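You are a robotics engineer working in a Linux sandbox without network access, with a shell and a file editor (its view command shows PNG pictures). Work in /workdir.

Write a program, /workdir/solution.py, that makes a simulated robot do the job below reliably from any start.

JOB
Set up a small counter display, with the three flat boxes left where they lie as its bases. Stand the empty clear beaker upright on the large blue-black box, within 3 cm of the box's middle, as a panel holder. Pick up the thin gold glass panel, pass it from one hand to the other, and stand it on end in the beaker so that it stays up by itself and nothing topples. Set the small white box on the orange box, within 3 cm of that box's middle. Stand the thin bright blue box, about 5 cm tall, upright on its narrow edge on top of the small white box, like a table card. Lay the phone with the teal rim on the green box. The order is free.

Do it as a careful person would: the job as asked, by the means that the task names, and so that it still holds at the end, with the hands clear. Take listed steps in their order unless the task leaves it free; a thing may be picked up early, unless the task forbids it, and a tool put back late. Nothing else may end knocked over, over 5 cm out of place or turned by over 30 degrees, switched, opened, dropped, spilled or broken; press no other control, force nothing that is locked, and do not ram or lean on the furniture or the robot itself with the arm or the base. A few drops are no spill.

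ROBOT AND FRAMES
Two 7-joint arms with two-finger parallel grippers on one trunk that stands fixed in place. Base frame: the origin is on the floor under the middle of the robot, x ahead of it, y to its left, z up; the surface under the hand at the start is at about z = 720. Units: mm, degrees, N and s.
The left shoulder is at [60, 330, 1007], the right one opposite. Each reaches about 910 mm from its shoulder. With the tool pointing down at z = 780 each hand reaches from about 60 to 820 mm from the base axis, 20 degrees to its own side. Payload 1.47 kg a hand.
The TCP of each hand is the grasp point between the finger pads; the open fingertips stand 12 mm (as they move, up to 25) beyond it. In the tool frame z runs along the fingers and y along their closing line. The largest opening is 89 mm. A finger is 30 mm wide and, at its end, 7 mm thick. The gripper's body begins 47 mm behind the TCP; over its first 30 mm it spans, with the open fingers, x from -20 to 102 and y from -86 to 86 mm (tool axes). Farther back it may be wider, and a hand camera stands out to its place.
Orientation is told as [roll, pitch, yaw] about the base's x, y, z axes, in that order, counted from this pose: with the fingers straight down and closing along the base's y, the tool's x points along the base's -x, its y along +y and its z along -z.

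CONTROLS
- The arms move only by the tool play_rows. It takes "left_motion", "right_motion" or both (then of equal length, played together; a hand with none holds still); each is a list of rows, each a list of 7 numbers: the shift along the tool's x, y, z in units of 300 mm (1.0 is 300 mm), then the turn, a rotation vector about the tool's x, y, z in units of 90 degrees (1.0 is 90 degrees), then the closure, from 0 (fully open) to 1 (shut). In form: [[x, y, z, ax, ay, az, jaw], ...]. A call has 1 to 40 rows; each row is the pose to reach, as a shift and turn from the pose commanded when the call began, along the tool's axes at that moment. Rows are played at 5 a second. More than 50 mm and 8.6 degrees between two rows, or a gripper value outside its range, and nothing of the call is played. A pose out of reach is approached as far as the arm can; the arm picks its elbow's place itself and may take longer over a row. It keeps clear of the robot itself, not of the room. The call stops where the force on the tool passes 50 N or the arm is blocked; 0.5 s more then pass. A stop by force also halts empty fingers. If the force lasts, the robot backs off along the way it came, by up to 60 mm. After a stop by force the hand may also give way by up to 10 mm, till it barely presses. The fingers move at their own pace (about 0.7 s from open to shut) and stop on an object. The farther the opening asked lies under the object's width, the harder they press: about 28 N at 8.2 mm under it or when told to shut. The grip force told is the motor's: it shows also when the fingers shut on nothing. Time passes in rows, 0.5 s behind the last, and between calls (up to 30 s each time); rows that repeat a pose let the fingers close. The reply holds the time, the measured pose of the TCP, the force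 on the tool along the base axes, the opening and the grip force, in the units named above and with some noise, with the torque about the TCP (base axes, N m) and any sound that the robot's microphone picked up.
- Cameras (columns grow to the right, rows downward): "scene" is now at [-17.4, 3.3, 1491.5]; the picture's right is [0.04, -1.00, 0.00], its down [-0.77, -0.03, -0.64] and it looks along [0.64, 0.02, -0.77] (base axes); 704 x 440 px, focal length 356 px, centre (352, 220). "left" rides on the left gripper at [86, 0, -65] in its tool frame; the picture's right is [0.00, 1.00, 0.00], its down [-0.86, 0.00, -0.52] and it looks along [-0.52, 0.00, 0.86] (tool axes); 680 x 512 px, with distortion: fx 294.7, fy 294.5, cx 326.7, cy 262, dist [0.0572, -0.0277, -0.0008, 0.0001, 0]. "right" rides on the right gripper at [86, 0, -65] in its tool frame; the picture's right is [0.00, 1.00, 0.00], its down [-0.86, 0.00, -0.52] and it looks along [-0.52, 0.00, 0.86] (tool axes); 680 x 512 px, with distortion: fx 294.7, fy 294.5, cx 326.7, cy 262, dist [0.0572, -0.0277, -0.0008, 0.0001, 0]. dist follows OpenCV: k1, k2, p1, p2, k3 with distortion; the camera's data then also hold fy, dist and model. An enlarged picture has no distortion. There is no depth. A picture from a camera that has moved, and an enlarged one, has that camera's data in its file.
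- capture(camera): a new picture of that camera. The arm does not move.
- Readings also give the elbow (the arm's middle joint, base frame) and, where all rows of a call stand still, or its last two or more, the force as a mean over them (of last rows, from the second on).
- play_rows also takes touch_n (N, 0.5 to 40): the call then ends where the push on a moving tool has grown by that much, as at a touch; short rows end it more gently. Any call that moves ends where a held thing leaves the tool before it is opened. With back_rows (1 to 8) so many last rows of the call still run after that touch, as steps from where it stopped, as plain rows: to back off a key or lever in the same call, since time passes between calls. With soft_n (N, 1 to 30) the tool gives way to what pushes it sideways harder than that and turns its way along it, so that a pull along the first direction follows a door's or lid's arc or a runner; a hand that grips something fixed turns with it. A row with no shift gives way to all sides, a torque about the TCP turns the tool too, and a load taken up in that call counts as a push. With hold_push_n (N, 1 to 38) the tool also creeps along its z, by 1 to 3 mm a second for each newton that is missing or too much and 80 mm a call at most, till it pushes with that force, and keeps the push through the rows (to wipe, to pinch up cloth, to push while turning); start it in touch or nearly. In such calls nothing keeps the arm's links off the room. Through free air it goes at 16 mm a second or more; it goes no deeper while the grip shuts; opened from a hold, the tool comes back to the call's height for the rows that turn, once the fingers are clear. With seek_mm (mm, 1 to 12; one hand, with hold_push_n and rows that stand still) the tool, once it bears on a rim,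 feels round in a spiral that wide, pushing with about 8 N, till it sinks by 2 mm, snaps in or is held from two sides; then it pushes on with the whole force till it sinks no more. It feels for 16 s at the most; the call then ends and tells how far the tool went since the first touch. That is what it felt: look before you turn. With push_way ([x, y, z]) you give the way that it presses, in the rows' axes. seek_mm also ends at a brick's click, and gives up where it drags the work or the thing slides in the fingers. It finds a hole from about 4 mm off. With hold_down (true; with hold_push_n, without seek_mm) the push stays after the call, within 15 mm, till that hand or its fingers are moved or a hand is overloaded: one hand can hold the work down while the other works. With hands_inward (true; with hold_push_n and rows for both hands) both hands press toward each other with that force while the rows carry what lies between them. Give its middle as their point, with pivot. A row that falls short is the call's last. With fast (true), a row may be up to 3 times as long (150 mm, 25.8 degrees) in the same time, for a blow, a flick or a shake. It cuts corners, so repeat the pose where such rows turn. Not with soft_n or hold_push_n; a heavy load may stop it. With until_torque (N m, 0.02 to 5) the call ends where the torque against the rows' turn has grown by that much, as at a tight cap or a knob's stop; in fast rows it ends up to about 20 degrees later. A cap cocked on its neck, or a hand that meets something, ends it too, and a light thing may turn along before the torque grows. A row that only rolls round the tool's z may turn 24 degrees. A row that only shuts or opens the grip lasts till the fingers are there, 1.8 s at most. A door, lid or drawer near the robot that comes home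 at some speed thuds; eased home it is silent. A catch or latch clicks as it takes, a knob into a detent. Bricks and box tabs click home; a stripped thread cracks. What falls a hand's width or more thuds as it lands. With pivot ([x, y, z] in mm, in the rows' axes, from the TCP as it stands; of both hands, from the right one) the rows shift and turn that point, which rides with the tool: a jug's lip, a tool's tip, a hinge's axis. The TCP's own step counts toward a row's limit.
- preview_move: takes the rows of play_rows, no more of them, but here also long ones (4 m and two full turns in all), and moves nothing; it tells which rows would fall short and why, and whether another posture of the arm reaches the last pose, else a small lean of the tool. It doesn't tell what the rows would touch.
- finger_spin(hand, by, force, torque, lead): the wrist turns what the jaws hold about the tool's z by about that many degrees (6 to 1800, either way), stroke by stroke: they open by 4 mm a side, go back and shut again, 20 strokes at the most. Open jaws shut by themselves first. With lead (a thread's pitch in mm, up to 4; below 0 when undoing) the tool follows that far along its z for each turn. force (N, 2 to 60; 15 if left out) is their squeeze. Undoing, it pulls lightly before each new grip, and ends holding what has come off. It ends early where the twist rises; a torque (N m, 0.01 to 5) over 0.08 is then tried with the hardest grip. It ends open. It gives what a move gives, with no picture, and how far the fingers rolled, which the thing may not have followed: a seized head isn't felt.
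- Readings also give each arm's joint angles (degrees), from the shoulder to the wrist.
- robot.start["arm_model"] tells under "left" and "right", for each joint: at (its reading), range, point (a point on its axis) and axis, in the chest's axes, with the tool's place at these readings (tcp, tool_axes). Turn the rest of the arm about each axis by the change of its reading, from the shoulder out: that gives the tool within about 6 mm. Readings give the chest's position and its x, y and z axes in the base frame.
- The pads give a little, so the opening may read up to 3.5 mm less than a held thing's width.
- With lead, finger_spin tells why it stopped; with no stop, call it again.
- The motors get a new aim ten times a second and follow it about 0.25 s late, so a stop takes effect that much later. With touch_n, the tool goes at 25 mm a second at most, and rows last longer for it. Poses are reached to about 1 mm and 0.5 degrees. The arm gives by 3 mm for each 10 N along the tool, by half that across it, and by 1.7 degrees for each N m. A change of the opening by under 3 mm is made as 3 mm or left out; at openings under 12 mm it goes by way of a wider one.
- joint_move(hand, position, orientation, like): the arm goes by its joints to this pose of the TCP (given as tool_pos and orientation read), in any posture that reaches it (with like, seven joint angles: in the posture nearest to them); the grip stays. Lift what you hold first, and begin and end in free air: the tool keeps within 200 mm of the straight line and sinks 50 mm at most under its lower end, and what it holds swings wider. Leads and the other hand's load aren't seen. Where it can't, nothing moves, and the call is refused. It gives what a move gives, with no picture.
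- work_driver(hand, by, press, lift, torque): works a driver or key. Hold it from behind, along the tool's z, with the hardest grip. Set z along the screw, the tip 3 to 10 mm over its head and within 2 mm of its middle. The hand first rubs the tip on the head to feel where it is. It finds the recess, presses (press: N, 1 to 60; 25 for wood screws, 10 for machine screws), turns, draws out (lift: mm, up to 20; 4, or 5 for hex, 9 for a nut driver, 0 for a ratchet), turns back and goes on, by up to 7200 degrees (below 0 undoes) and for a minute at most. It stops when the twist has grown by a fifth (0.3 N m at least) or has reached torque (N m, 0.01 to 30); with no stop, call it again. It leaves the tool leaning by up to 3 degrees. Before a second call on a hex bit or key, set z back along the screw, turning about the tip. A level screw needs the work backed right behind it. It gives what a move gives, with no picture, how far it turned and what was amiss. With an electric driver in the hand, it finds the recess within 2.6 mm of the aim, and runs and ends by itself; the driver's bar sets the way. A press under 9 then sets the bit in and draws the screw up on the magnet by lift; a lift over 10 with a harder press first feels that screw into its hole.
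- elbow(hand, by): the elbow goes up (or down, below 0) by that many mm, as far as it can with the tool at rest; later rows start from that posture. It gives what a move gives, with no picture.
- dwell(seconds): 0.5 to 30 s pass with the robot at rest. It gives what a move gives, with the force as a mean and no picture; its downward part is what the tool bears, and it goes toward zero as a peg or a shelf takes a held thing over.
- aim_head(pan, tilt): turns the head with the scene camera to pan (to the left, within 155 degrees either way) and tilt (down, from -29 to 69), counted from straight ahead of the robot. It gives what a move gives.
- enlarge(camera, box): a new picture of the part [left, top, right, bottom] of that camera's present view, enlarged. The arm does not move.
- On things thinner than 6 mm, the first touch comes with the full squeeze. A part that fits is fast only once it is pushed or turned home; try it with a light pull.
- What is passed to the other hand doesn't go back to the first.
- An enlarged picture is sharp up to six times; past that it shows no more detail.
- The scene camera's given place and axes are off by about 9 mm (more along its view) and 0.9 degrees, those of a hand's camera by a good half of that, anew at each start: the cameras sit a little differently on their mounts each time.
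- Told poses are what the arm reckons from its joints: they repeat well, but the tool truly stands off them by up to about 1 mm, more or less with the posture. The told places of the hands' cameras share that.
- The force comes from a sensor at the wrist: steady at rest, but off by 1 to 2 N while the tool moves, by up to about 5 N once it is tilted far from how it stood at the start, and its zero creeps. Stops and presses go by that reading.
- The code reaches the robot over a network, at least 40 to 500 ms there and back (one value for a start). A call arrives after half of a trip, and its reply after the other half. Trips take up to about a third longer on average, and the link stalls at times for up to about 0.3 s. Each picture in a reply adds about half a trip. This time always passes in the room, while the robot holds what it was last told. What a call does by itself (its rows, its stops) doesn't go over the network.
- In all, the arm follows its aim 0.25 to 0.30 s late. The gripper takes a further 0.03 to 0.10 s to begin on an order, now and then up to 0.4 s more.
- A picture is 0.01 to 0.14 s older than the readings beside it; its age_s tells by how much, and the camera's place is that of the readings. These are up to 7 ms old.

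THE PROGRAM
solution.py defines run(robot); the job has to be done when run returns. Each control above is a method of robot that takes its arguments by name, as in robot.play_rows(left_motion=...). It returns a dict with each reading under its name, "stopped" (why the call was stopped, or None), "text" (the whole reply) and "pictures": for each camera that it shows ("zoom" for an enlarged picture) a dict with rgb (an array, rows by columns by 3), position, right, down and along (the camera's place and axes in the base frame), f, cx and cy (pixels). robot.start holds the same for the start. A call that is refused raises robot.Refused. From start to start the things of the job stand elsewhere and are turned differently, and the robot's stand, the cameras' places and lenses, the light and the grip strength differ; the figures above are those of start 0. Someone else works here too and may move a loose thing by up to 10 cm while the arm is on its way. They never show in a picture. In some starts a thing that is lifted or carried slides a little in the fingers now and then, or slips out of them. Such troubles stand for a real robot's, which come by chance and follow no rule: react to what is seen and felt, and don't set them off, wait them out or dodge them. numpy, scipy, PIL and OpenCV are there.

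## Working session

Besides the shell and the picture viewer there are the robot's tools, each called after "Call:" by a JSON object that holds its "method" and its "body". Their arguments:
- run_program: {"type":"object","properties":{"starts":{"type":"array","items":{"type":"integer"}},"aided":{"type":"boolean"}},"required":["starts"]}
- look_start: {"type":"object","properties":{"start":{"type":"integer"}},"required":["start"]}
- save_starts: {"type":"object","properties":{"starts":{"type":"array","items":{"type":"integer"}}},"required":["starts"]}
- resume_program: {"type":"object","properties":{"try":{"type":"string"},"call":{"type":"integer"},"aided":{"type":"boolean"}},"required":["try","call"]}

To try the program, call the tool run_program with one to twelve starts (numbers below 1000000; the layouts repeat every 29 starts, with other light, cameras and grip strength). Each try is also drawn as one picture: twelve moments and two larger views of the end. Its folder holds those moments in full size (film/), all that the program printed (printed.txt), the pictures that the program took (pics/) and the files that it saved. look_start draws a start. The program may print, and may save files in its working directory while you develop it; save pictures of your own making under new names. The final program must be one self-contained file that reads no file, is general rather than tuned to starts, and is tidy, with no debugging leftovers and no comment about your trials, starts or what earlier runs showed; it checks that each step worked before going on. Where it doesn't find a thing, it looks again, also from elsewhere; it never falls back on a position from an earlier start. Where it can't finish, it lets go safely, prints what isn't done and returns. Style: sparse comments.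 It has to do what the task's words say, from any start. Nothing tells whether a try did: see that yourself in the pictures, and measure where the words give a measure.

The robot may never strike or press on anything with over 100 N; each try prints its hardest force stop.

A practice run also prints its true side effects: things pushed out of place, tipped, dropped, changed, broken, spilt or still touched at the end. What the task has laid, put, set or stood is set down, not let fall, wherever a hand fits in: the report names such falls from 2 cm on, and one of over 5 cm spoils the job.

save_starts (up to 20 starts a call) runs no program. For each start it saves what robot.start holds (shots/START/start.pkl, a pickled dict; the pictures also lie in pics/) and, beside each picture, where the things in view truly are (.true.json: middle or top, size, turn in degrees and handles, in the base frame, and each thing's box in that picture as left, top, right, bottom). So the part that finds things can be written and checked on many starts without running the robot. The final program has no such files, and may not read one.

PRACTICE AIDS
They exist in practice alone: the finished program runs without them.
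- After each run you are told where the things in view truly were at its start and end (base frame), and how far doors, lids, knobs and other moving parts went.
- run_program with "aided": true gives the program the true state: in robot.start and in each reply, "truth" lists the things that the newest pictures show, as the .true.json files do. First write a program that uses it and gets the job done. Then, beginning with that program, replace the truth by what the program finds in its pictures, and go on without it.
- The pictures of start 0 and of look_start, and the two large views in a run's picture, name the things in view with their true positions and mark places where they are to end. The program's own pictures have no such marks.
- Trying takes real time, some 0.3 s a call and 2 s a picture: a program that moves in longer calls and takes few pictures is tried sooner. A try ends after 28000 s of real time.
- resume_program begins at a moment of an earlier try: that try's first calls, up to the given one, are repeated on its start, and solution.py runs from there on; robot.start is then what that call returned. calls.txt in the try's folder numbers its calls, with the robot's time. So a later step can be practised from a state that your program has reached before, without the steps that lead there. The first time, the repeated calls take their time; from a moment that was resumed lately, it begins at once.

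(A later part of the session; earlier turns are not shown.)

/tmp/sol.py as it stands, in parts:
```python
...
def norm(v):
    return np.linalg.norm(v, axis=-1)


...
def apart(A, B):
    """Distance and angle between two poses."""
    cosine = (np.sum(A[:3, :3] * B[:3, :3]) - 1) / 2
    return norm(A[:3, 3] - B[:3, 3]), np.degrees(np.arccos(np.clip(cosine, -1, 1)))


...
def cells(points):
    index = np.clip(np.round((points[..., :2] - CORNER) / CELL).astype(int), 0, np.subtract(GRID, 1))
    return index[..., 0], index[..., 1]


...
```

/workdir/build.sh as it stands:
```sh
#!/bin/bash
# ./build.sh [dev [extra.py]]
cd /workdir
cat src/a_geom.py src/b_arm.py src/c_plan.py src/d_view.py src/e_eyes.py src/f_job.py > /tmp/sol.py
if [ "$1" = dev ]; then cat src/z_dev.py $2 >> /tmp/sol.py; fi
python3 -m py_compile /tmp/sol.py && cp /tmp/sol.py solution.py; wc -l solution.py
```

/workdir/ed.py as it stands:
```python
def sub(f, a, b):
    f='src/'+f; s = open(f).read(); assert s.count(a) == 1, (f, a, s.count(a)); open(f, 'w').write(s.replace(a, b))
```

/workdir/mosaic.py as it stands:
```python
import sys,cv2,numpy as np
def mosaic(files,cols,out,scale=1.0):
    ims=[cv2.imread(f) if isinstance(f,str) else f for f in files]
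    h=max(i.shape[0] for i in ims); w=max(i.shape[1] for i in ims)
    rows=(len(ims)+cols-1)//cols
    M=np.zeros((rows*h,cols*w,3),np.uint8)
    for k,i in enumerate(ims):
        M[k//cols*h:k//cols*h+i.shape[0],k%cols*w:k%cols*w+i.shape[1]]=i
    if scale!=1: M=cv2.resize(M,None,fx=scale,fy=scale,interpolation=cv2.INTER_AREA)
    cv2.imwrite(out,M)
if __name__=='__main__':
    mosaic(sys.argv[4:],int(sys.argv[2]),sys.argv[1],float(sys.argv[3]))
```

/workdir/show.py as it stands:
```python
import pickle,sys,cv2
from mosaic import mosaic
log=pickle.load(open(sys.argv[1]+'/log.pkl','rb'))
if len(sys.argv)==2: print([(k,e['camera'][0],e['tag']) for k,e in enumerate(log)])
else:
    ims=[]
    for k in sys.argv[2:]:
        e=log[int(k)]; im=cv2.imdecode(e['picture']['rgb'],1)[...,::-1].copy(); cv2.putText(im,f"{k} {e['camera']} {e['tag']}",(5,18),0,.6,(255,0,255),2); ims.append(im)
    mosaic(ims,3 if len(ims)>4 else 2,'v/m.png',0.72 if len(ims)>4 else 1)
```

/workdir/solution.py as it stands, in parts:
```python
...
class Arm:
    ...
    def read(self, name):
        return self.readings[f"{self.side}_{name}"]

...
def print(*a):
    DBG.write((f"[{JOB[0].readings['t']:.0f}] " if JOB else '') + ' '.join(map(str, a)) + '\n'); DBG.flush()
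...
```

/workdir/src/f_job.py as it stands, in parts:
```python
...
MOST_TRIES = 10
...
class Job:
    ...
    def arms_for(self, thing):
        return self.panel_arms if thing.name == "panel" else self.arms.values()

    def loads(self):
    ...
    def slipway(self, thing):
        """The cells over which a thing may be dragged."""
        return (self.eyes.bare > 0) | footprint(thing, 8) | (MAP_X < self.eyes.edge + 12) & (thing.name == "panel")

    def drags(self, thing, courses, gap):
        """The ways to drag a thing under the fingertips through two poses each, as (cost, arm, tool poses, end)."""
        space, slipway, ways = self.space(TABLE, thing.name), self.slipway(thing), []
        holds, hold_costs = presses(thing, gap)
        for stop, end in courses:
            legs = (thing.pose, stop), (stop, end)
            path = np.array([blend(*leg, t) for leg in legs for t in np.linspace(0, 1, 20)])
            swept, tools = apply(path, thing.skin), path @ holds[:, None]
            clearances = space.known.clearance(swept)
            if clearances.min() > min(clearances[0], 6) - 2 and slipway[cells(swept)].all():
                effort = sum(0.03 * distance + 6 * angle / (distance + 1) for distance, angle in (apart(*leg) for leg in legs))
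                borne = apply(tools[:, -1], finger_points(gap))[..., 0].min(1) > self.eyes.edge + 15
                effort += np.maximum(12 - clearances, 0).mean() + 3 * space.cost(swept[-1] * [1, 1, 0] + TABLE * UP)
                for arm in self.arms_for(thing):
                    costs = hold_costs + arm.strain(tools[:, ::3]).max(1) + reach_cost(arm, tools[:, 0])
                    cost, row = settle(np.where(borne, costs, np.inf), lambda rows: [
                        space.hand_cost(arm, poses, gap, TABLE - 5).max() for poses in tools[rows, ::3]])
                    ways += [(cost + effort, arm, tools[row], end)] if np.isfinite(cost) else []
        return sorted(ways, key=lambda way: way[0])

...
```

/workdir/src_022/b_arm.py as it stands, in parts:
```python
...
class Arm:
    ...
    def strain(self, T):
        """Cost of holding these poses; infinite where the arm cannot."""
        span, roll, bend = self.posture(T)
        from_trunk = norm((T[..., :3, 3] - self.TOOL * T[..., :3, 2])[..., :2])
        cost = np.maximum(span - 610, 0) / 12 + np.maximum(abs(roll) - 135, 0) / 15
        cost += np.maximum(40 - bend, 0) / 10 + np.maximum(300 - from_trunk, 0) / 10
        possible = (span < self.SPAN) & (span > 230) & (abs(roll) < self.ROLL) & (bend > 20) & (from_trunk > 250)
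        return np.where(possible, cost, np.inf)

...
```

```bash
cd /workdir; cp final_022.py solution.py; for n in 32 35 39 2 5; do echo "=== $n"; grep -nE "DROP|Setback|way_out|truth panel|seek|Not |Traceback|SOUND|pick_up.*panel|< review \['" runs/026_start$n/dbg.txt | sed 's/np.float64//g' | cut -c1-170 | tail -32; done
```

```text
=== 32
107:[195]  > pick_up (call 93 pic 25) panel right own 0.2 lean 10
118:[232]       truth panel ([481.0, 150.0, 877.0], 110.0, 45) [823.0, 930.0]
125:[254] DROP panel [463.0, 74.2, 982.0] yaw 8 tilt 76 ERR [-18.0, -75.8, 105.0]
126:[254]     SOUND heard: thud
129:[256] Setback: the panel slipped out of the left hand
132:[262]       truth panel ([614.0, 157.0, 721.0], 21.0, 0) [720.0, 722.0]
150:[319]   < seek True panel [614.1, 156.6, 722.1] yaw -69 tilt 2 ERR [0.1, -0.4, 1.1] cpu 3.2
154:[319]   < way_out panel ('left', 44, array([ 280., -200.,  722.]), ((497.2698806814018), (21.34456772845754))) cpu 1.7
161:[350]       truth panel ([280.0, -198.0, 721.0], 0.0, 0) [720.0, 722.0]
168:[350]  > pick_up (call 158 pic 48) panel left own 1.5 lean 0
171:[363] Setback: the left arm stopped: it fell short
175:[366] Setback: the left arm stopped: it fell short
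179:[368] Setback: the left arm stopped: it fell short
183:[370] Setback: the left arm stopped: it fell short
187:[373] Setback: the left arm stopped: it fell short
191:[375] Setback: the left arm stopped: it fell short
195:[378] Setback: the left arm stopped: it fell short
199:[380] Setback: the left arm stopped: it fell short
203:[382] Setback: the left arm stopped: it fell short
207:[385] Setback: the left arm stopped: it fell short
208:[385] Not done: the panel is not in its place at the beaker.
=== 35
112:[214]  > pick_up (call 98 pic 25) panel left own 8.2 lean 46
122:[252]       truth panel ([420.0, -79.0, 882.0], 90.0, 15) [861.0, 902.0]
129:[271] DROP panel [587.2, 12.7, 980.9] yaw 82 tilt 79 ERR [167.2, 91.7, 98.9]
130:[271]     SOUND heard: thud
133:[273] Setback: the panel slipped out of the right hand
136:[277]       truth panel ([668.0, 19.0, 721.0], -179.0, 0) [720.0, 722.0]
156:[337]   < seek True panel [669.2, 18.6, 721.0] yaw -88 tilt 0 ERR [1.2, -0.4, 0.0] cpu 3.8
160:[337]   < way_out panel ('right', 44, array([420., -80., 721.]), ((204.08851719625395), (178.4435516783712))) cpu 3.3
164:[355] Setback: row 2 steps farther than a row can; nothing moved
168:[363]       truth panel ([668.0, 19.0, 721.0], -178.0, 0) [720.0, 722.0]
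176:[363]   < way_out panel ('right', 44, array([420., -80., 721.]), ((204.8409665974108), (178.29019773543533))) cpu 3.4
180:[379] Setback: row 2 steps farther than a row can; nothing moved
191:[387]   < way_out panel ('right', 44, array([420., -80., 721.]), ((204.69390922865546), (178.1703066836203))) cpu 3.4
195:[403] Setback: row 2 steps farther than a row can; nothing moved
206:[411]   < way_out panel ('right', 44, array([420., -80., 721.]), ((205.35612032866587), (178.1982359595308))) cpu 3.5
210:[428] Setback: row 2 steps farther than a row can; nothing moved
221:[436]   < way_out panel ('right', 44, array([420., -80., 721.]), ((205.90510562566084), (178.166193570796))) cpu 3.8
225:[452] Setback: row 2 steps farther than a row can; nothing moved
236:[460]   < way_out panel ('right', 44, array([420., -80., 721.]), ((206.44137469403387), (178.3490926763137))) cpu 3.6
240:[477] Setback: row 2 steps farther than a row can; nothing moved
251:[485]   < way_out panel ('right', 44, array([420., -80., 721.]), ((206.3145582276012), (178.37610472266556))) cpu 2.9
255:[500] Setback: row 2 steps farther than a row can; nothing moved
266:[508]   < way_out panel ('right', 44, array([420., -80., 721.]), ((206.47968911892698), (178.3408860085121))) cpu 2.6
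270:[523] Setback: row 2 steps farther than a row can; nothing moved
281:[531]   < way_out panel ('right', 44, array([420., -80., 721.]), ((206.4138238747172), (178.37204897234292))) cpu 2.9
285:[546] Setback: row 2 steps farther than a row can; nothing moved
289:[554] Not done: the panel is not in its place at the beaker.
=== 39
93:[161]  > pick_up (call 80 pic 21) panel right own 5.3 lean 21
100:[184] DROP panel [679.7, 32.6, 881.1] yaw 25 tilt 6 ERR [-100.3, 182.6, 65.1]
103:[185] Setback: the panel slipped out of the right hand
107:[192]       truth panel ([682.0, 34.0, 728.0], 124.0, 5) [720.0, 736.0]
126:[244]   < seek True panel [683.0, 34.9, 728.3] yaw 34 tilt 4 ERR [1.0, 0.9, 0.3] cpu 3.1
140:[274]       truth panel ([632.0, 39.0, 721.0], 129.0, 0) [720.0, 722.0]
151:[283]   < way_out panel ('right', 14, array([649.,  64., 728.]), ((44.99999999999996), (0.0))) 
177:[352]    < seek True panel [632.7, 39.2, 721.0] yaw 39 tilt 0 ERR [0.7, 0.2, 0.0] cpu 3.8
180:[352]   < way_out panel ('right', 44, array([605., 197., 721.]), ((167.15558058058923), (30.000000000000004))) cpu 5.3
187:[391]       truth panel ([605.0, 198.0, 721.0], 100.0, 0) [720.0, 722.0]
194:[391]   < way_out panel ('right', 44, array([593., 267., 721.]), ((69.99999999999999), (0.0))) cpu 5.6
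200:[428]       truth panel ([593.0, 268.0, 721.0], 100.0, 0) [720.0, 722.0]
207:[428]   < way_out panel ('right', 44, array([572., 308., 721.]), ((45.0), (0.0))) cpu 4.8
213:[460]       truth panel ([572.0, 309.0, 721.0], 100.0, 0) [720.0, 722.0]
220:[460]   < way_out panel ('right', 44, array([422., 365., 721.]), ((135.97685199747968), (59.99999999999999))) cpu 4.2
227:[495]       truth panel ([429.0, 374.0, 721.0], 151.0, 0) [720.0, 722.0]
235:[495]   < way_out panel ('right', 44, array([424., 320., 721.]), ((38.982936300799345), (28.465923498065745))) cpu 2.0
242:[528]       truth panel ([426.0, 330.0, 721.0], 174.0, 0) [720.0, 722.0]
249:[528]   < way_out panel ('right', 44, array([460., 301., 721.]), ((45.000000000000014), (0.0))) cpu 2.9
255:[561]       truth panel ([450.0, 305.0, 721.0], 173.0, 0) [720.0, 722.0]
262:[561]   < way_out panel ('right', 44, array([494., 305., 721.]), ((45.0), (0.0))) cpu 2.7
268:[596]       truth panel ([494.0, 310.0, 721.0], 174.0, 0) [720.0, 722.0]
276:[596]   < way_out panel ('right', 44, array([424., 320., 721.]), ((70.67652668180835), (6.145070921794738))) cpu 1.8
282:[628]       truth panel ([423.0, 323.0, 721.0], 179.0, 0) [720.0, 722.0]
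294:[628] Not done: the panel is not in its place at the beaker.
=== 2
64:[135] Setback: the phone is no longer between the fingers
114:[209]  > pick_up (call 92 pic 27) panel right own 6.8 lean 38
125:[248]       truth panel ([419.0, -147.0, 879.0], 91.0, 30) [841.0, 918.0]
132:[266] DROP panel [419.6, -148.8, 998.4] yaw -10 tilt 37 ERR [0.6, -1.8, 119.4]
133:[266]     SOUND heard: thud, thud
136:[268] Setback: the panel slipped out of the left hand
139:[277]       truth panel ([237.0, 624.0, 1.0], -156.0, 0) [0.0, 2.0]
159:[343]   < seek False panel cpu 3.1
174:[404]   < seek False panel cpu 3.5
175:[404]  < review ['panel'] cpu 10.1
215:[519]   < seek False panel cpu 3.2
230:[581]   < seek False panel cpu 2.5
231:[581]  < review ['panel'] cpu 9.0
232:[581] Not done: the panel is not in its place at the beaker.
=== 5
115:[216]  > pick_up (call 99 pic 26) panel right own 5.8 lean 38
127:[254]       truth panel ([420.0, -150.0, 878.0], 90.0, 31) [839.0, 917.0]
134:[275] DROP panel [493.4, -6.1, 989.4] yaw 40 tilt 88 ERR [73.4, 143.9, 111.4]
137:[276] Setback: the panel slipped out of the left hand
142:[283]       truth panel ([577.0, 116.0, 721.0], -104.0, 0) [720.0, 722.0]
161:[345]   < seek True panel [576.6, 116.1, 721.0] yaw -14 tilt 0 ERR [-0.4, 0.1, 0.0] cpu 3.2
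165:[345]   < way_out panel ('left', 44, array([420., 160., 721.]), ((130.46357991769057), (76.00287377215822))) 
172:[376]       truth panel ([420.0, 156.0, 721.0], -171.0, 0) [720.0, 722.0]
179:[376]  > pick_up (call 168 pic 49) panel left own 6.9 lean 10
187:[401]     SOUND heard: thud
190:[403] Setback: the panel slipped out of the left hand
194:[411]       truth panel ([738.0, 25.0, 1.0], -82.0, 0) [0.0, 2.0]
213:[474]   < seek False panel cpu 4.1
228:[536]   < seek False panel cpu 2.7
229:[536]  < review ['panel'] cpu 10.3
230:[536] Not done: the panel is not in its place at the beaker.
```

```bash
cd /workdir; sed -n 150,182p runs/026_start32/dbg.txt | sed 's/np.float64//g' | cut -c1-260; echo; sed -n 163,194p runs/026_start5/dbg.txt | sed 's/np.float64//g' | cut -c1-260; python3 show.py runs/026_start5 47 48 49 50
```

```text
[319]   < seek True panel [614.1, 156.6, 722.1] yaw -69 tilt 2 ERR [0.1, -0.4, 1.1] cpu 3.2
[319]  < review [] cpu 5.0
[319]  < plan panel cost inf None 
[319]    < plan panel cost 36.9 left 
[319]   < way_out panel ('left', 44, array([ 280., -200.,  722.]), ((497.2698806814018), (21.34456772845754))) cpu 1.7
[328]   < travel left [646.2, 168.7, 818.1] [-0.1, 0.0, -120.0] gap 44.6 grip 0.1 F [-0.3, -0.4, 0.6] span 535 J [1, 37, 17, 92, -13, 53, 83]  
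[328]   < track True panel [613.4, 157.3, 722.1] yaw -69 tilt 2 ERR [-0.6, 0.3, 1.1] share [0.72, 0.72, 0.72, 0.73] 
[333]   < feel True left [647.2, 169.0, 745.2] [0.0, 0.0, -120.1] gap 44.6 grip 0.0 F [-0.2, -0.7, 0.6] span 533 J [2, 45, 16, 92, -16, 45, 85] stopped in row 7 (left hand): the force on the tool changed by as much 
[344]   > review (call 152 pic 44) 
[349]    < travel left [361.7, 500.8, 1047.4] [0.1, -0.1, -90.2] gap 88.8 grip 0.2 F [-0.4, -0.5, 0.3] span 394 J [-5, -28, -20, 128, -9, 78, 69]  
[349]     joint_move left 
[350]       truth panel ([280.0, -198.0, 721.0], 0.0, 0) [720.0, 722.0]
[350]    < track True panel [281.7, -199.5, 721.0] yaw -90 tilt 0 ERR [1.7, -1.5, 0.0] share [0.33, 0.17, 0.31, 0.82] 
[350]    < track True blue box [393.2, 283.7, 796.0] yaw -125 tilt 0 ERR [0.2, -1.3, 0.0] share [1.0, 1.0, 1.0, 1.0] 
[350]    < track True phone [440.9, -373.8, 746.0] yaw 56 tilt 0 ERR [-0.1, 1.2, 0.0] share [0.71, 0.69, 0.7, 0.71] 
[350]    < track True beaker [316.5, 59.9, 812.5] yaw -0 tilt 0 ERR [-0.5, -2.1, -0.5] share [0.94, 0.21, 0.16, 0.94] 
[350]   < review [] 
[350]  < plan panel cost 39.4 left 
[350]  > pick_up (call 158 pic 48) panel left own 1.5 lean 0
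[363]     !! left [227.9, -184.9, 912.5] [0.1, 0.3, 4.6] gap 88.8 grip 0.1 F [-0.3, 0.0, 0.6] span 491 J [52, 18, 22, 105, -8, 59, -98] 
[363]     !! right [359.9, -500.9, 1051.6] [-0.2, 0.0, 89.8] gap 88.8 grip 0.1 F [0.0, -0.9, -0.4] span 396 J [-30, -26, 0, 128, 0, 78, 60] 
[363] Setback: the left arm stopped: it fell short
[364]  < set_opening left 89 gap 88.8 grip 0.0 F [-0.2, -0.2, 0.7] 
[366]     !! left [228.2, -185.0, 913.5] [0.0, 0.3, 4.7] gap 88.8 grip 0.2 F [-0.4, -0.1, 0.8] span 491 J [52, 18, 23, 105, -7, 59, -98] 
[366]     !! right [359.9, -500.9, 1051.5] [-0.2, 0.0, 89.8] gap 88.8 grip 0.1 F [0.0, -1.0, -0.3] span 396 J [-30, -26, 0, 128, 0, 78, 60] 
[366] Setback: the left arm stopped: it fell short
[367]  < set_opening left 89 gap 88.8 grip 0.0 F [-0.3, -0.3, 0.6] 
[368]     !! left [228.2, -184.9, 913.3] [0.0, 0.3, 4.7] gap 88.8 grip 0.2 F [-0.5, -0.2, 0.7] span 490 J [52, 18, 23, 105, -7, 59, -98] 
[368]     !! right [359.9, -500.9, 1051.5] [-0.2, 0.0, 89.8] gap 88.8 grip 0.0 F [-0.2, -1.0, -0.4] span 396 J [-30, -26, 0, 128, 0, 78, 60] 
[368] Setback: the left arm stopped: it fell short
[369]  < set_opening left 89 gap 88.8 grip 0.1 F [-0.3, -0.4, 0.6] 
[370]     !! left [228.2, -184.9, 913.3] [0.0, 0.3, 4.7] gap 88.8 grip 0.0 F [-0.5, -0.3, 0.6] span 490 J [52, 18, 22, 105, -7, 59, -98] 
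[370]     !! right [359.9, -500.9, 1051.5] [-0.2, 0.0, 89.8] gap 88.8 grip 0.0 F [-0.1, -0.9, -0.4] span 396 J [-30, -26, 0, 128, 0, 78, 60] 

[345]  < plan panel cost inf None 
[345]    < plan panel cost 39.2 left 
[345]   < way_out panel ('left', 44, array([420., 160., 721.]), ((130.46357991769057), (76.00287377215822))) 
[354]   < travel left [586.2, 150.3, 815.1] [0.0, 0.1, -150.0] gap 44.4 grip 0.1 F [0.5, 0.6, 0.3] span 483 J [-4, 30, 26, 107, -17, 48, 60]  
[354]   < track True panel [576.0, 116.5, 721.0] yaw -14 tilt 0 ERR [-1.0, 0.5, 0.0] share [0.1, 0.09, 0.15, 0.63] 
[358]   < feel True left [585.1, 150.5, 745.2] [-0.1, 0.0, -150.0] gap 44.4 grip 0.1 F [0.2, 0.3, 1.8] span 480 J [-2, 37, 22, 107, -21, 40, 63] stopped in row 6 (left hand): the force on the tool changed by as much 
[369]   > review (call 162 pic 45) 
[374]    < travel left [359.0, 500.3, 1050.0] [0.1, -0.2, -90.1] gap 88.8 grip 0.0 F [0.6, 0.1, 0.6] span 395 J [-68, -31, 30, 128, 15, 80, 45]  
[374]     joint_move left 
[376]       truth panel ([420.0, 156.0, 721.0], -171.0, 0) [720.0, 722.0]
[376]    < track True panel [419.3, 156.0, 721.0] yaw -81 tilt 0 ERR [-0.7, -0.0, 0.0] share [0.12, 0.12, 0.28, 0.98] 
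[376]    < track True blue box [519.7, 329.2, 796.0] yaw 36 tilt 0 ERR [-1.3, 0.2, 0.0] share [1.0, 1.0, 1.0, 1.0] 
[376]    < track True phone [485.4, -318.9, 746.0] yaw 119 tilt 0 ERR [-0.6, -0.9, 0.0] share [0.78, 0.74, 0.77, 0.78] 
[376]    < track True beaker [494.3, 0.8, 812.5] yaw 59 tilt 0 ERR [0.3, -0.2, -0.5] share [0.76, 0.43, 0.78, 0.79] 
[376]   < review [] 
[376]  < plan panel cost 44.7 left 
[376]  > pick_up (call 168 pic 49) panel left own 6.9 lean 10
[384]   < travel left [362.7, 146.1, 789.6] [-0.2, -10.2, -179.0] gap 88.8 grip 0.1 F [0.5, 0.5, 0.8] span 320 J [6, 4, 22, 145, 5, 41, 26]  
[384]   < track True panel [420.5, 156.8, 721.0] yaw -81 tilt 0 ERR [0.5, 0.8, 0.0] share [0.35, 0.16, 0.17, 0.97] 
[388]   < feel False left [364.8, 147.7, 719.3] [-0.3, -9.9, -178.3] gap 88.8 grip 0.1 F [0.7, 0.7, 0.8] span 319 J [9, 17, 19, 145, -2, 28, 31]  
[391]   < set_opening left 62 gap 74.1 grip 27.0 F [0.8, 0.6, 0.9] 
[395]   < set_opening left 89 gap 88.3 grip 0.0 F [0.6, 0.5, 0.8] 
[399]   < set_opening left 62 gap 70.8 grip 27.3 F [-0.1, 1.1, 4.4] 
[401]  > set_down (call 178 pic 50) panel left
[401]     SOUND heard: thud
[403]     !! left [371.1, 150.5, 902.6] [0.6, -8.7, 176.2] gap 62.4 grip 0.0 F [0.6, 0.9, 0.5] span 351 J [7, -11, 20, 138, 9, 61, 18] stopped in row 5 (left hand): the held thing left the tool; the comman
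[403]     !! right [360.2, -499.1, 1050.2] [0.3, -0.1, 89.9] gap 88.3 grip 0.1 F [-0.2, -0.3, 0.5] span 397 J [-30, -26, 0, 128, 0, 78, 61] stopped in row 5 (left hand): the held thing left the tool; the comman
[403] Setback: the panel slipped out of the left hand
[405]  < set_opening left 82 gap 82.7 grip 0.0 F [0.7, 0.3, 0.5] 
[407]  > review (call 181 pic 50) 
[411]   < travel left [360.0, 500.4, 1049.6] [0.2, -0.1, -89.9] gap 88.8 grip 0.0 F [0.8, -0.3, 0.5] span 395 J [-28, -26, -1, 128, 0, 78, 61]  
[411]       truth panel ([738.0, 25.0, 1.0], -82.0, 0) [0.0, 2.0]
```

View /workdir/v/m.png

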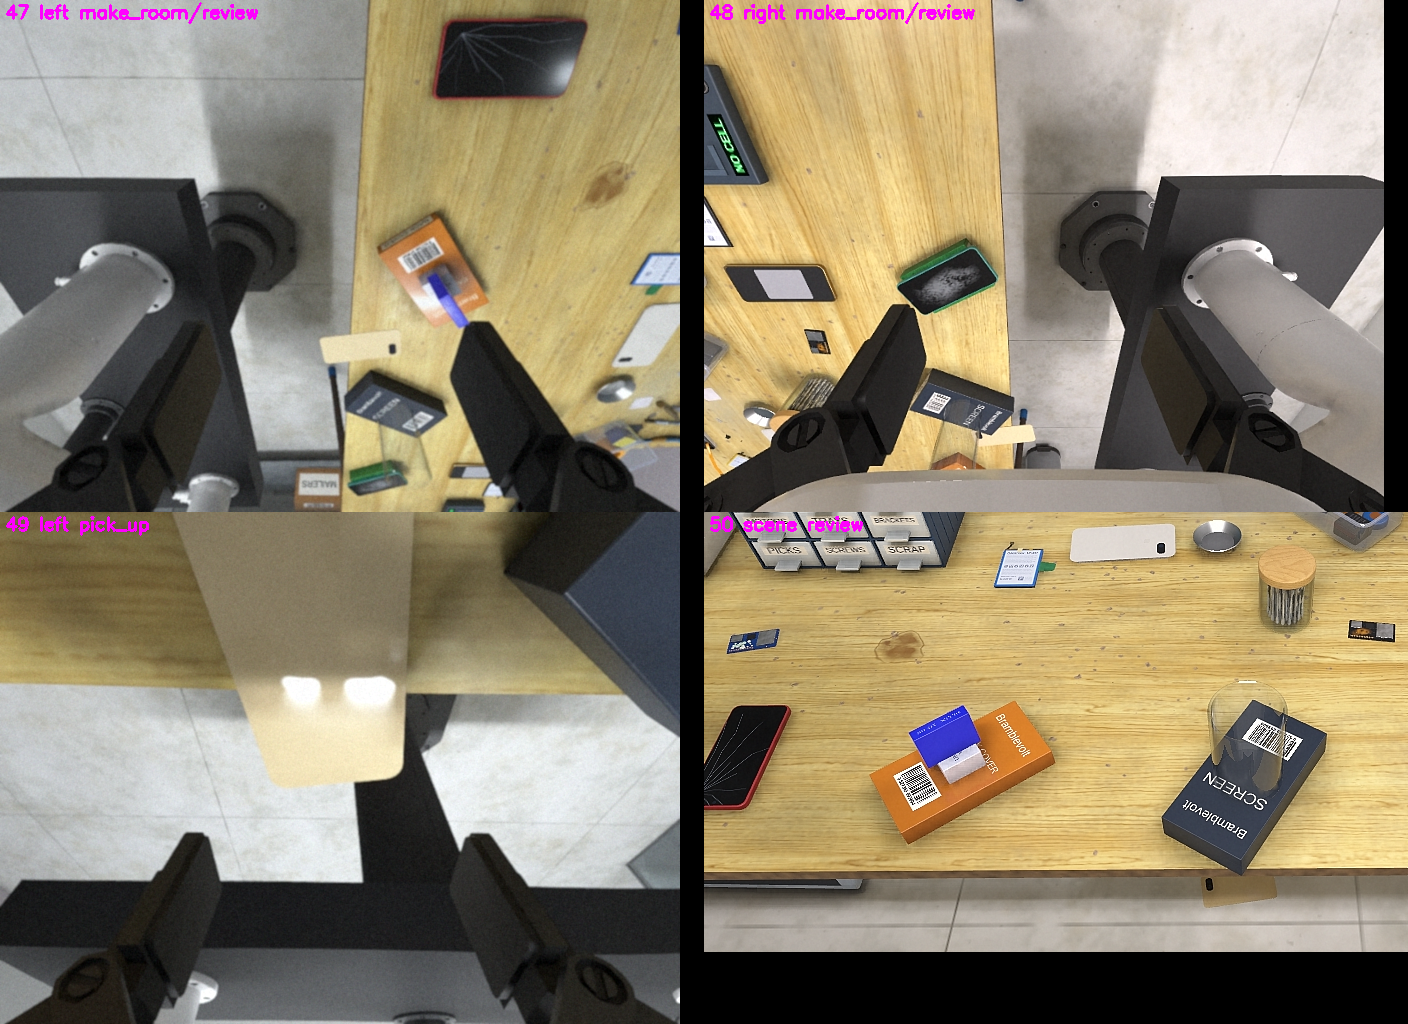

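```bash
cd /workdir; python3 - <<'E'
from ed import sub
sub('b_arm.py','''        from_trunk = norm((T[..., :3, 3] - self.TOOL * T[..., :3, 2])[..., :2])
''','''        centre = T[..., :2, 3] - self.TOOL * T[..., :2, 2]
        from_trunk = np.minimum(norm(centre), norm(centre - self.shoulder[:2] * (1, -1)) - 10)
''')
sub('f_job.py','''            if clearances.min() > min(clearances[0], 6) - 2 and slipway[cells(swept)].all():
''','''            if clearances.min() > min(clearances[0], 6) - 2 and slipway[cells(swept)].all() and apart(thing.pose, end)[1] < 120:
''')
sub('f_job.py','''        return self.panel_arms if thing.name == "panel" else self.arms.values()
''','''        """The panel stays with the hand that had it last; only before it is passed may the other try, in the end."""
        bound = thing.name == "panel" and (self.passed or len(self.tried["panel"]) < MOST_TRIES / 2)
        return self.panel_arms if bound else self.arms.values()
''')
E
cat fakeall.sh fake.py | head -70
```

```text
for n in "$@"; do echo -n "$n: "; python3 fake.py $n 2>&1 | grep -v "^== \|^cpu" | cut -c1-150 | head -3 | tr '\n' ' '; grep -h "pick\|TROUBLE\|handover" dbg.txt | sed 's/\[[0-9]*\] //; s/pick //; s/ cost//; s/ own.*//; s/\(handover [0-9.]\{3\}\).*/\1/' | tr '\n' ';'; echo; done
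"""Kinematic dry run with true poses: python3 fake.py [-v] starts..."""
import pickle,json,glob,sys,time,builtins
import numpy as np
src=''.join(open(f'src/{f}.py').read() for f in ('a_geom','b_arm','c_plan','d_view','e_eyes','f_job'))
exec(src)
TRUE = {"screen box": "dark box", "back cover box": "orange box", "battery box": "green box", "wipes box": "white box",
        "blue flux box": "blue box", "teal phone": "phone", "gold glass back": "panel", "clear water beaker": "beaker"}
class Fake:
    class Refused(Exception): pass
    def __init__(s,n):
        s.start=pickle.load(open(f'shots/{n}/start.pkl','rb')); s.d={}
        for f in glob.glob(f'shots/{n}/pics/*.true.json'):
            for t in json.load(open(f))['things']: s.d[t['name']]=t
        s.st=dict(s.start); s.arms={h:Arm(None,s.st,h) for h in ('left','right')}
    def aim_head(s,**k): return {}
    elbow=joint_move=aim_head
    def play_rows(s,left_motion=None,right_motion=None,touch_n=None,hold_push_n=None):
        h='left' if left_motion else 'right'; rows=left_motion or right_motion; a=s.arms[h]; T0=a.pose; prev=T0
        assert len(rows)<=40
        s.st['stopped']=None; load=s.job.arms[h].load
        for r in rows:
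            T=T0@shift(*np.array(r[:3])*300)@turn(*np.array(r[3:6])*90); d,an=apart(prev,T); assert d<=50 and an<=8.6,(d,an); prev=T
            sp,roll,bend=a.posture(T)
            if sp>640 or abs(roll)>172 or bend<12: OUT.append("!" + "srb"[0 if sp>640 else 1 if abs(roll)>172 else 2]) if not (OUT and OUT[-1][:1]=="!") else None
            if touch_n and load and s.floor is not None and T[2,3]<s.floor: s.st['stopped']='as much as was asked'; break
        if touch_n==3: s.st['stopped']='as much as was asked'; T=shift(z=5)@T
        if hold_push_n: OUT.append(f'| drag {h[0]} {T0[:2,3].round()}>{T[:2,3].round()}')
        s.st[h+'_tool_pos']=T[:3,3].round(1).tolist(); s.st[h+'_orientation']=Rotation.from_matrix((T@DOWN)[:3,:3]).as_euler('xyz',degrees=True).round(1).tolist()
        s.st[h+'_joint angles']=[-a.sign*heading(T[:3,3]-a.shoulder)]+[0]*5+[round(float(roll))]; s.st[h+'_finger_gap']=round(min(88.7,(1-r[6])*88.7+9),1); s.st[h+'_gripper_force']=20
        s.st['t']+=len(rows)*.2+.6
        return dict(s.st)
class Blank:
    def shows_wood(s,*a): return False
    def shows_print(s,t,end): return end>0
def take_stock(E,views):
    for k,t in E.robot.d.items():
        if k in TRUE:
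            name=TRUE[k]; p=shift(*t['centre'])@turn(z=t['yaw']-(90 if name=='panel' else 0)); p[2,3]=816 if name=='panel' else 720+SIZES[name][2]/2
            E.things[name]=Thing(name,p)
    c=E.things['panel'].centre; E.things['stand']=Thing('stand',shift(c[0],c[1],767.5),(74,74,95))
    E.clutter[cells(np.array([c[0] + 110, 0]))[0]:, cells(np.array([0, c[1] + 440]))[1]:] = 880
    E.bare=(MAP_X>c[0]-400)&(MAP_X<c[0])
    E.edge=c[0]-380; E.bare=(MAP_X>c[0]-384)&(MAP_X<c[0]+110)
    E.robot.change(E.things)
    return []
Eyes.take_stock=take_stock; Eyes.look=lambda *a:Blank(); Eyes.close_up=lambda *a:None; Eyes.carve=Eyes.refit=lambda *a:None; Eyes.track=lambda *a:True
def wrap(name,before):
    inner=getattr(Job,name)
    def outer(s,*a): before(s,*a); return inner(s,*a)
    setattr(Job,name,outer)
def floor(s,z): s.robot.floor=z
wrap('lower',lambda s,arm,goal:floor(s,goal[2,3]))
wrap('way_in',lambda s,arm,seat:floor(s,(seat@inverse(arm.in_hand))[2,3]))
wrap('let_go',lambda s,arm,pose:OUT.append(f"-> {pose[:3,3].round().astype(int).tolist()}"*bool(abs(pose[2,3]-720-Thing(arm.load.name,pose).height/2)<1)))
wrap('set_down',lambda s,arm:OUT.append('LAY'*(arm.load.name=='panel')))
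wrap('pick_up',lambda s,t,arm,g:OUT.append(f"| {t.name[:5]} {arm.side[0]} {s.costs[t.name]:.1f} ({g.cost:.1f})"))
_plan=Job.plan
def plan(s,t):
    r=_plan(s,t); s.costs[t.name]=r[0]
    if r[0]>EASY and t is s.things[t.name]: OUT.append(f"[{t.name[:5]} {r[0]:.0f}]")
    return r
Job.plan=plan
def dry(n,change=lambda things:None):
    global OUT
    t=time.time(); OUT=[]; f=Fake(n); f.floor=None; f.change=change; f.job=Job(f); f.job.costs={}; f.job.run(); print(n,*OUT,f"t {f.st['t']:.0f} cpu {time.time()-t:.0f}",flush=True)
if __name__=='__main__':
    cv2.setNumThreads(1)
    for n in map(int,sys.argv[1:]): dry(n)
```

```bash
cd /workdir; (timeout 570 python3 fake.py $(seq 0 14) > o1.txt 2>&1 &); timeout 570 python3 fake.py $(seq 15 28) > o2.txt 2>&1; sleep 20; cat o1.txt o2.txt | sed 's/  */ /g' | cut -c1-230
```

```text
0 | beake l 0.0 (0.0) [phone 36] | white l 0.3 (0.2) [phone 36] | blue l 0.2 (0.2) [phone 36] | panel r 5.6 (0.8) [phone 14] | phone l 13.6 (3.8) -> [510, -175, 724] | phone r 1.2 (0.2) t 254 cpu 10
1 | beake l 0.0 (0.0) [phone 14] | white l 0.2 (0.2) [phone 14] | blue l 0.2 (0.2) [phone 14] | panel r 7.0 (2.3) | phone r 9.6 (4.8) t 226 cpu 8
2 | beake r 0.0 (0.0) | phone l 2.7 (0.8) | white l 0.2 (0.2) | blue l 0.2 (0.2) [panel 14] | panel r 13.5 (5.8) t 223 cpu 5
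3 | beake l 0.0 (0.0) | phone l 6.3 (1.9) | white l 0.5 (0.2) | blue l 0.8 (0.0) | panel r 2.8 (0.2) t 228 cpu 8
4 | beake l 0.0 (0.0) [phone 25] | white l 0.2 (0.2) [phone 25] | blue l 0.2 (0.2) [phone 25] | panel r 5.6 (0.8) [phone 14] | phone l 14.4 (0.9) -> [560, -150, 724] | phone r 0.2 (0.2) t 260 cpu 10
5 | beake r 0.0 (0.0) | phone r 1.4 (0.8) | white l 1.0 (0.0) | blue l 0.2 (0.0) [panel 14] | panel r 13.5 (5.8) t 227 cpu 5
6 | beake l 0.0 (0.0) | phone l 1.7 (0.9) | white l 1.3 (0.8) | blue l 0.1 (0.0) [panel 16] | panel r 15.8 (7.2) t 222 cpu 5
7 | beake r 0.0 (0.0) | white l 0.2 (0.2) | blue l 0.0 (0.0) [panel 14] | panel r 13.5 (5.8) | phone l 8.5 (5.1) t 229 cpu 6
8 | beake r 0.0 (0.0) [phone 13] | white l 0.9 (0.2) [phone 13] | blue l 0.2 (0.2) [phone 13] [panel 14] | panel r 13.5 (5.8) [phone 13] | phone l 13.3 (7.8) t 223 cpu 6
9 | beake r 0.0 (0.0) | phone r 10.2 (2.6) | white l 2.5 (0.8) | blue l 0.0 (0.0) | panel r 11.8 (4.7) t 230 cpu 5
10 | beake r 0.1 (0.0) | white l 0.2 (0.2) | blue l 0.2 (0.0) | panel r 11.5 (6.8) | phone r 9.3 (0.9) t 239 cpu 7
11 | beake l 0.0 (0.0) | phone l 0.8 (0.2) | white l 0.4 (0.2) | blue l 0.2 (0.2) | panel l 7.0 (2.3) t 210 cpu 8
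12 | beake l 0.0 (0.0) | phone r 2.3 (1.6) | white l 0.2 (0.2) | blue l 0.8 (0.0) | panel r 5.6 (0.8) t 240 cpu 10
13 | beake l 0.0 (0.0) | phone l 4.2 (3.1) | white l 0.5 (0.2) | blue l 0.2 (0.2) [panel 16] | panel r 15.8 (7.2) t 213 cpu 6
14 | beake l 0.0 (0.0) | white l 0.2 (0.2) | blue l 0.2 (0.2) | panel r 5.6 (0.8) | phone r 0.9 (0.9) t 244 cpu 9
15 | beake r 0.0 (0.0) | phone l 2.7 (1.6) | white l 0.2 (0.2) | blue l 8.6 (6.1) [panel 14] | panel r 13.5 (5.8) t 237 cpu 5
16 | beake r 0.0 (0.0) [phone 15] | white l 0.2 (0.2) [phone 15] | blue l 0.2 (0.2) [phone 15] [panel 14] | panel r 13.5 (5.8) | phone r 5.8 (5.1) t 225 cpu 6
17 | beake r 0.0 (0.0) | phone l 1.8 (0.8) | white l 0.2 (0.2) | blue l 0.2 (0.2) [panel 14] | panel r 13.5 (5.8) t 218 cpu 5
18 | beake l 0.2 (0.2) | phone l 6.6 (0.0) -> [560, -125, 724] | phone r 0.2 (0.2) | white l 0.2 (0.2) | blue l 0.2 (0.2) | panel r 4.4 (0.2) t 266 cpu 7
19 | beake r 0.0 (0.0) | phone r 1.5 (0.0) | white l 0.2 (0.2) | blue l 2.0 (0.8) [panel 14] | panel r 13.5 (5.8) t 237 cpu 5
20 | beake r 0.0 (0.0) | phone l 4.4 (1.9) | white l 7.0 (0.0) | blue l 0.2 (0.2) [panel 14] | panel r 13.5 (5.8) t 226 cpu 5
21 | beake l 0.0 (0.0) | phone l 3.3 (0.9) | white r 0.7 (0.2) | blue l 0.2 (0.2) | panel r 3.1 (0.2) t 237 cpu 7
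22 | beake l 0.0 (0.0) | phone l 11.0 (2.1) | white l 0.9 (0.2) | blue l 0.2 (0.2) | panel r 5.7 (0.8) t 230 cpu 8
23 | beake l 0.0 (0.0) | white l 0.3 (0.2) | blue l 0.2 (0.2) | panel r 2.8 (0.2) | phone r 2.8 (1.9) t 232 cpu 12
24 | beake l 0.0 (0.0) [phone 25] | white l 0.4 (0.2) [phone 25] | blue l 0.2 (0.2) [phone 25] | panel r 5.6 (0.8) [phone 25] | phone l 25.2 (17.9) t 228 cpu 9
25 | beake l 0.0 (0.0) | phone r 0.9 (0.2) | white l 0.7 (0.2) | blue l 0.2 (0.2) | panel r 5.6 (0.8) t 231 cpu 7
26 | beake r 0.0 (0.0) | phone r 6.2 (2.0) | white l 0.2 (0.2) | blue l 0.2 (0.2) [panel 14] | panel r 13.5 (5.8) t 219 cpu 5
27 | beake r 0.0 (0.0) | phone r 4.8 (3.1) | white l 0.9 (0.2) | blue l 0.2 (0.2) | panel r 11.8 (4.7) t 227 cpu 6
28 | beake l 0.2 (0.2) [phone 22] | white l 0.2 (0.2) [phone 22] | blue l 0.2 (0.0) [phone 22] | panel r 4.4 (0.2) [phone 26] | phone l 26.2 (18.6) t 223 cpu 8
```

```bash
cd /workdir; ./build.sh; python3 - <<'E'
import ast,re,collections
s=open('solution.py').read(); t=ast.parse(s)
names=collections.Counter(re.findall(r'[A-Za-z_]\w*',s))
defs=set()
for n in ast.walk(t):
    if isinstance(n,(ast.FunctionDef,ast.ClassDef)): defs.add(n.name)
    if isinstance(n,ast.Name) and isinstance(n.ctx,ast.Store): defs.add(n.id)
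    if isinstance(n,ast.Attribute) and isinstance(n.ctx,ast.Store): defs.add(n.attr)
print('used once:',[d for d in defs if names[d]<2])
print('io:',re.findall(r'open\(|pickle|imwrite|truth|np\.load|np\.save',s))
print('prints:',[l.strip() for l in s.splitlines() if 'print(' in l and 'footprint' not in l and 'shows_print' not in l])
print('longest',max(map(len,s.splitlines())))
print([l.strip() for l in s.splitlines() if '#' in l and '-----' not in l])
E
python3 -m pyflakes solution.py 2>&1 | head; cp -r src src_027; cp solution.py final_027.py; md5sum solution.py
```

```text
1529 solution.py
used once: []
io: []
prints: ['print("Setback:", trouble)', 'print(f"Not done: the {name} is not in its place at the {base}.")', 'print(f"Not confirmed: the {name} was set down but is not seen there.")']
longest 132
["MOUTH, SEAT = 37.0, 27.0  # the beaker's inner radius at the rim; the height at which its taper bears the panel", '# Poses in which the right hand may offer the panel, its free end toward the left hand.', "# How much a pixel looks like a thing, from log(red / green), log(blue / green) and log(green / wood's green).", '# Rows are the ways in which a thing may differ from its expected pose, each by its likely amount.', "FOOT = 76.1  # a grip on the beaker's foot is narrower than this, one near its rim wider"]
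python3.13: No module named pyflakes
fdf613ca73cf21f4cb15c910aab435b5  solution.py
```

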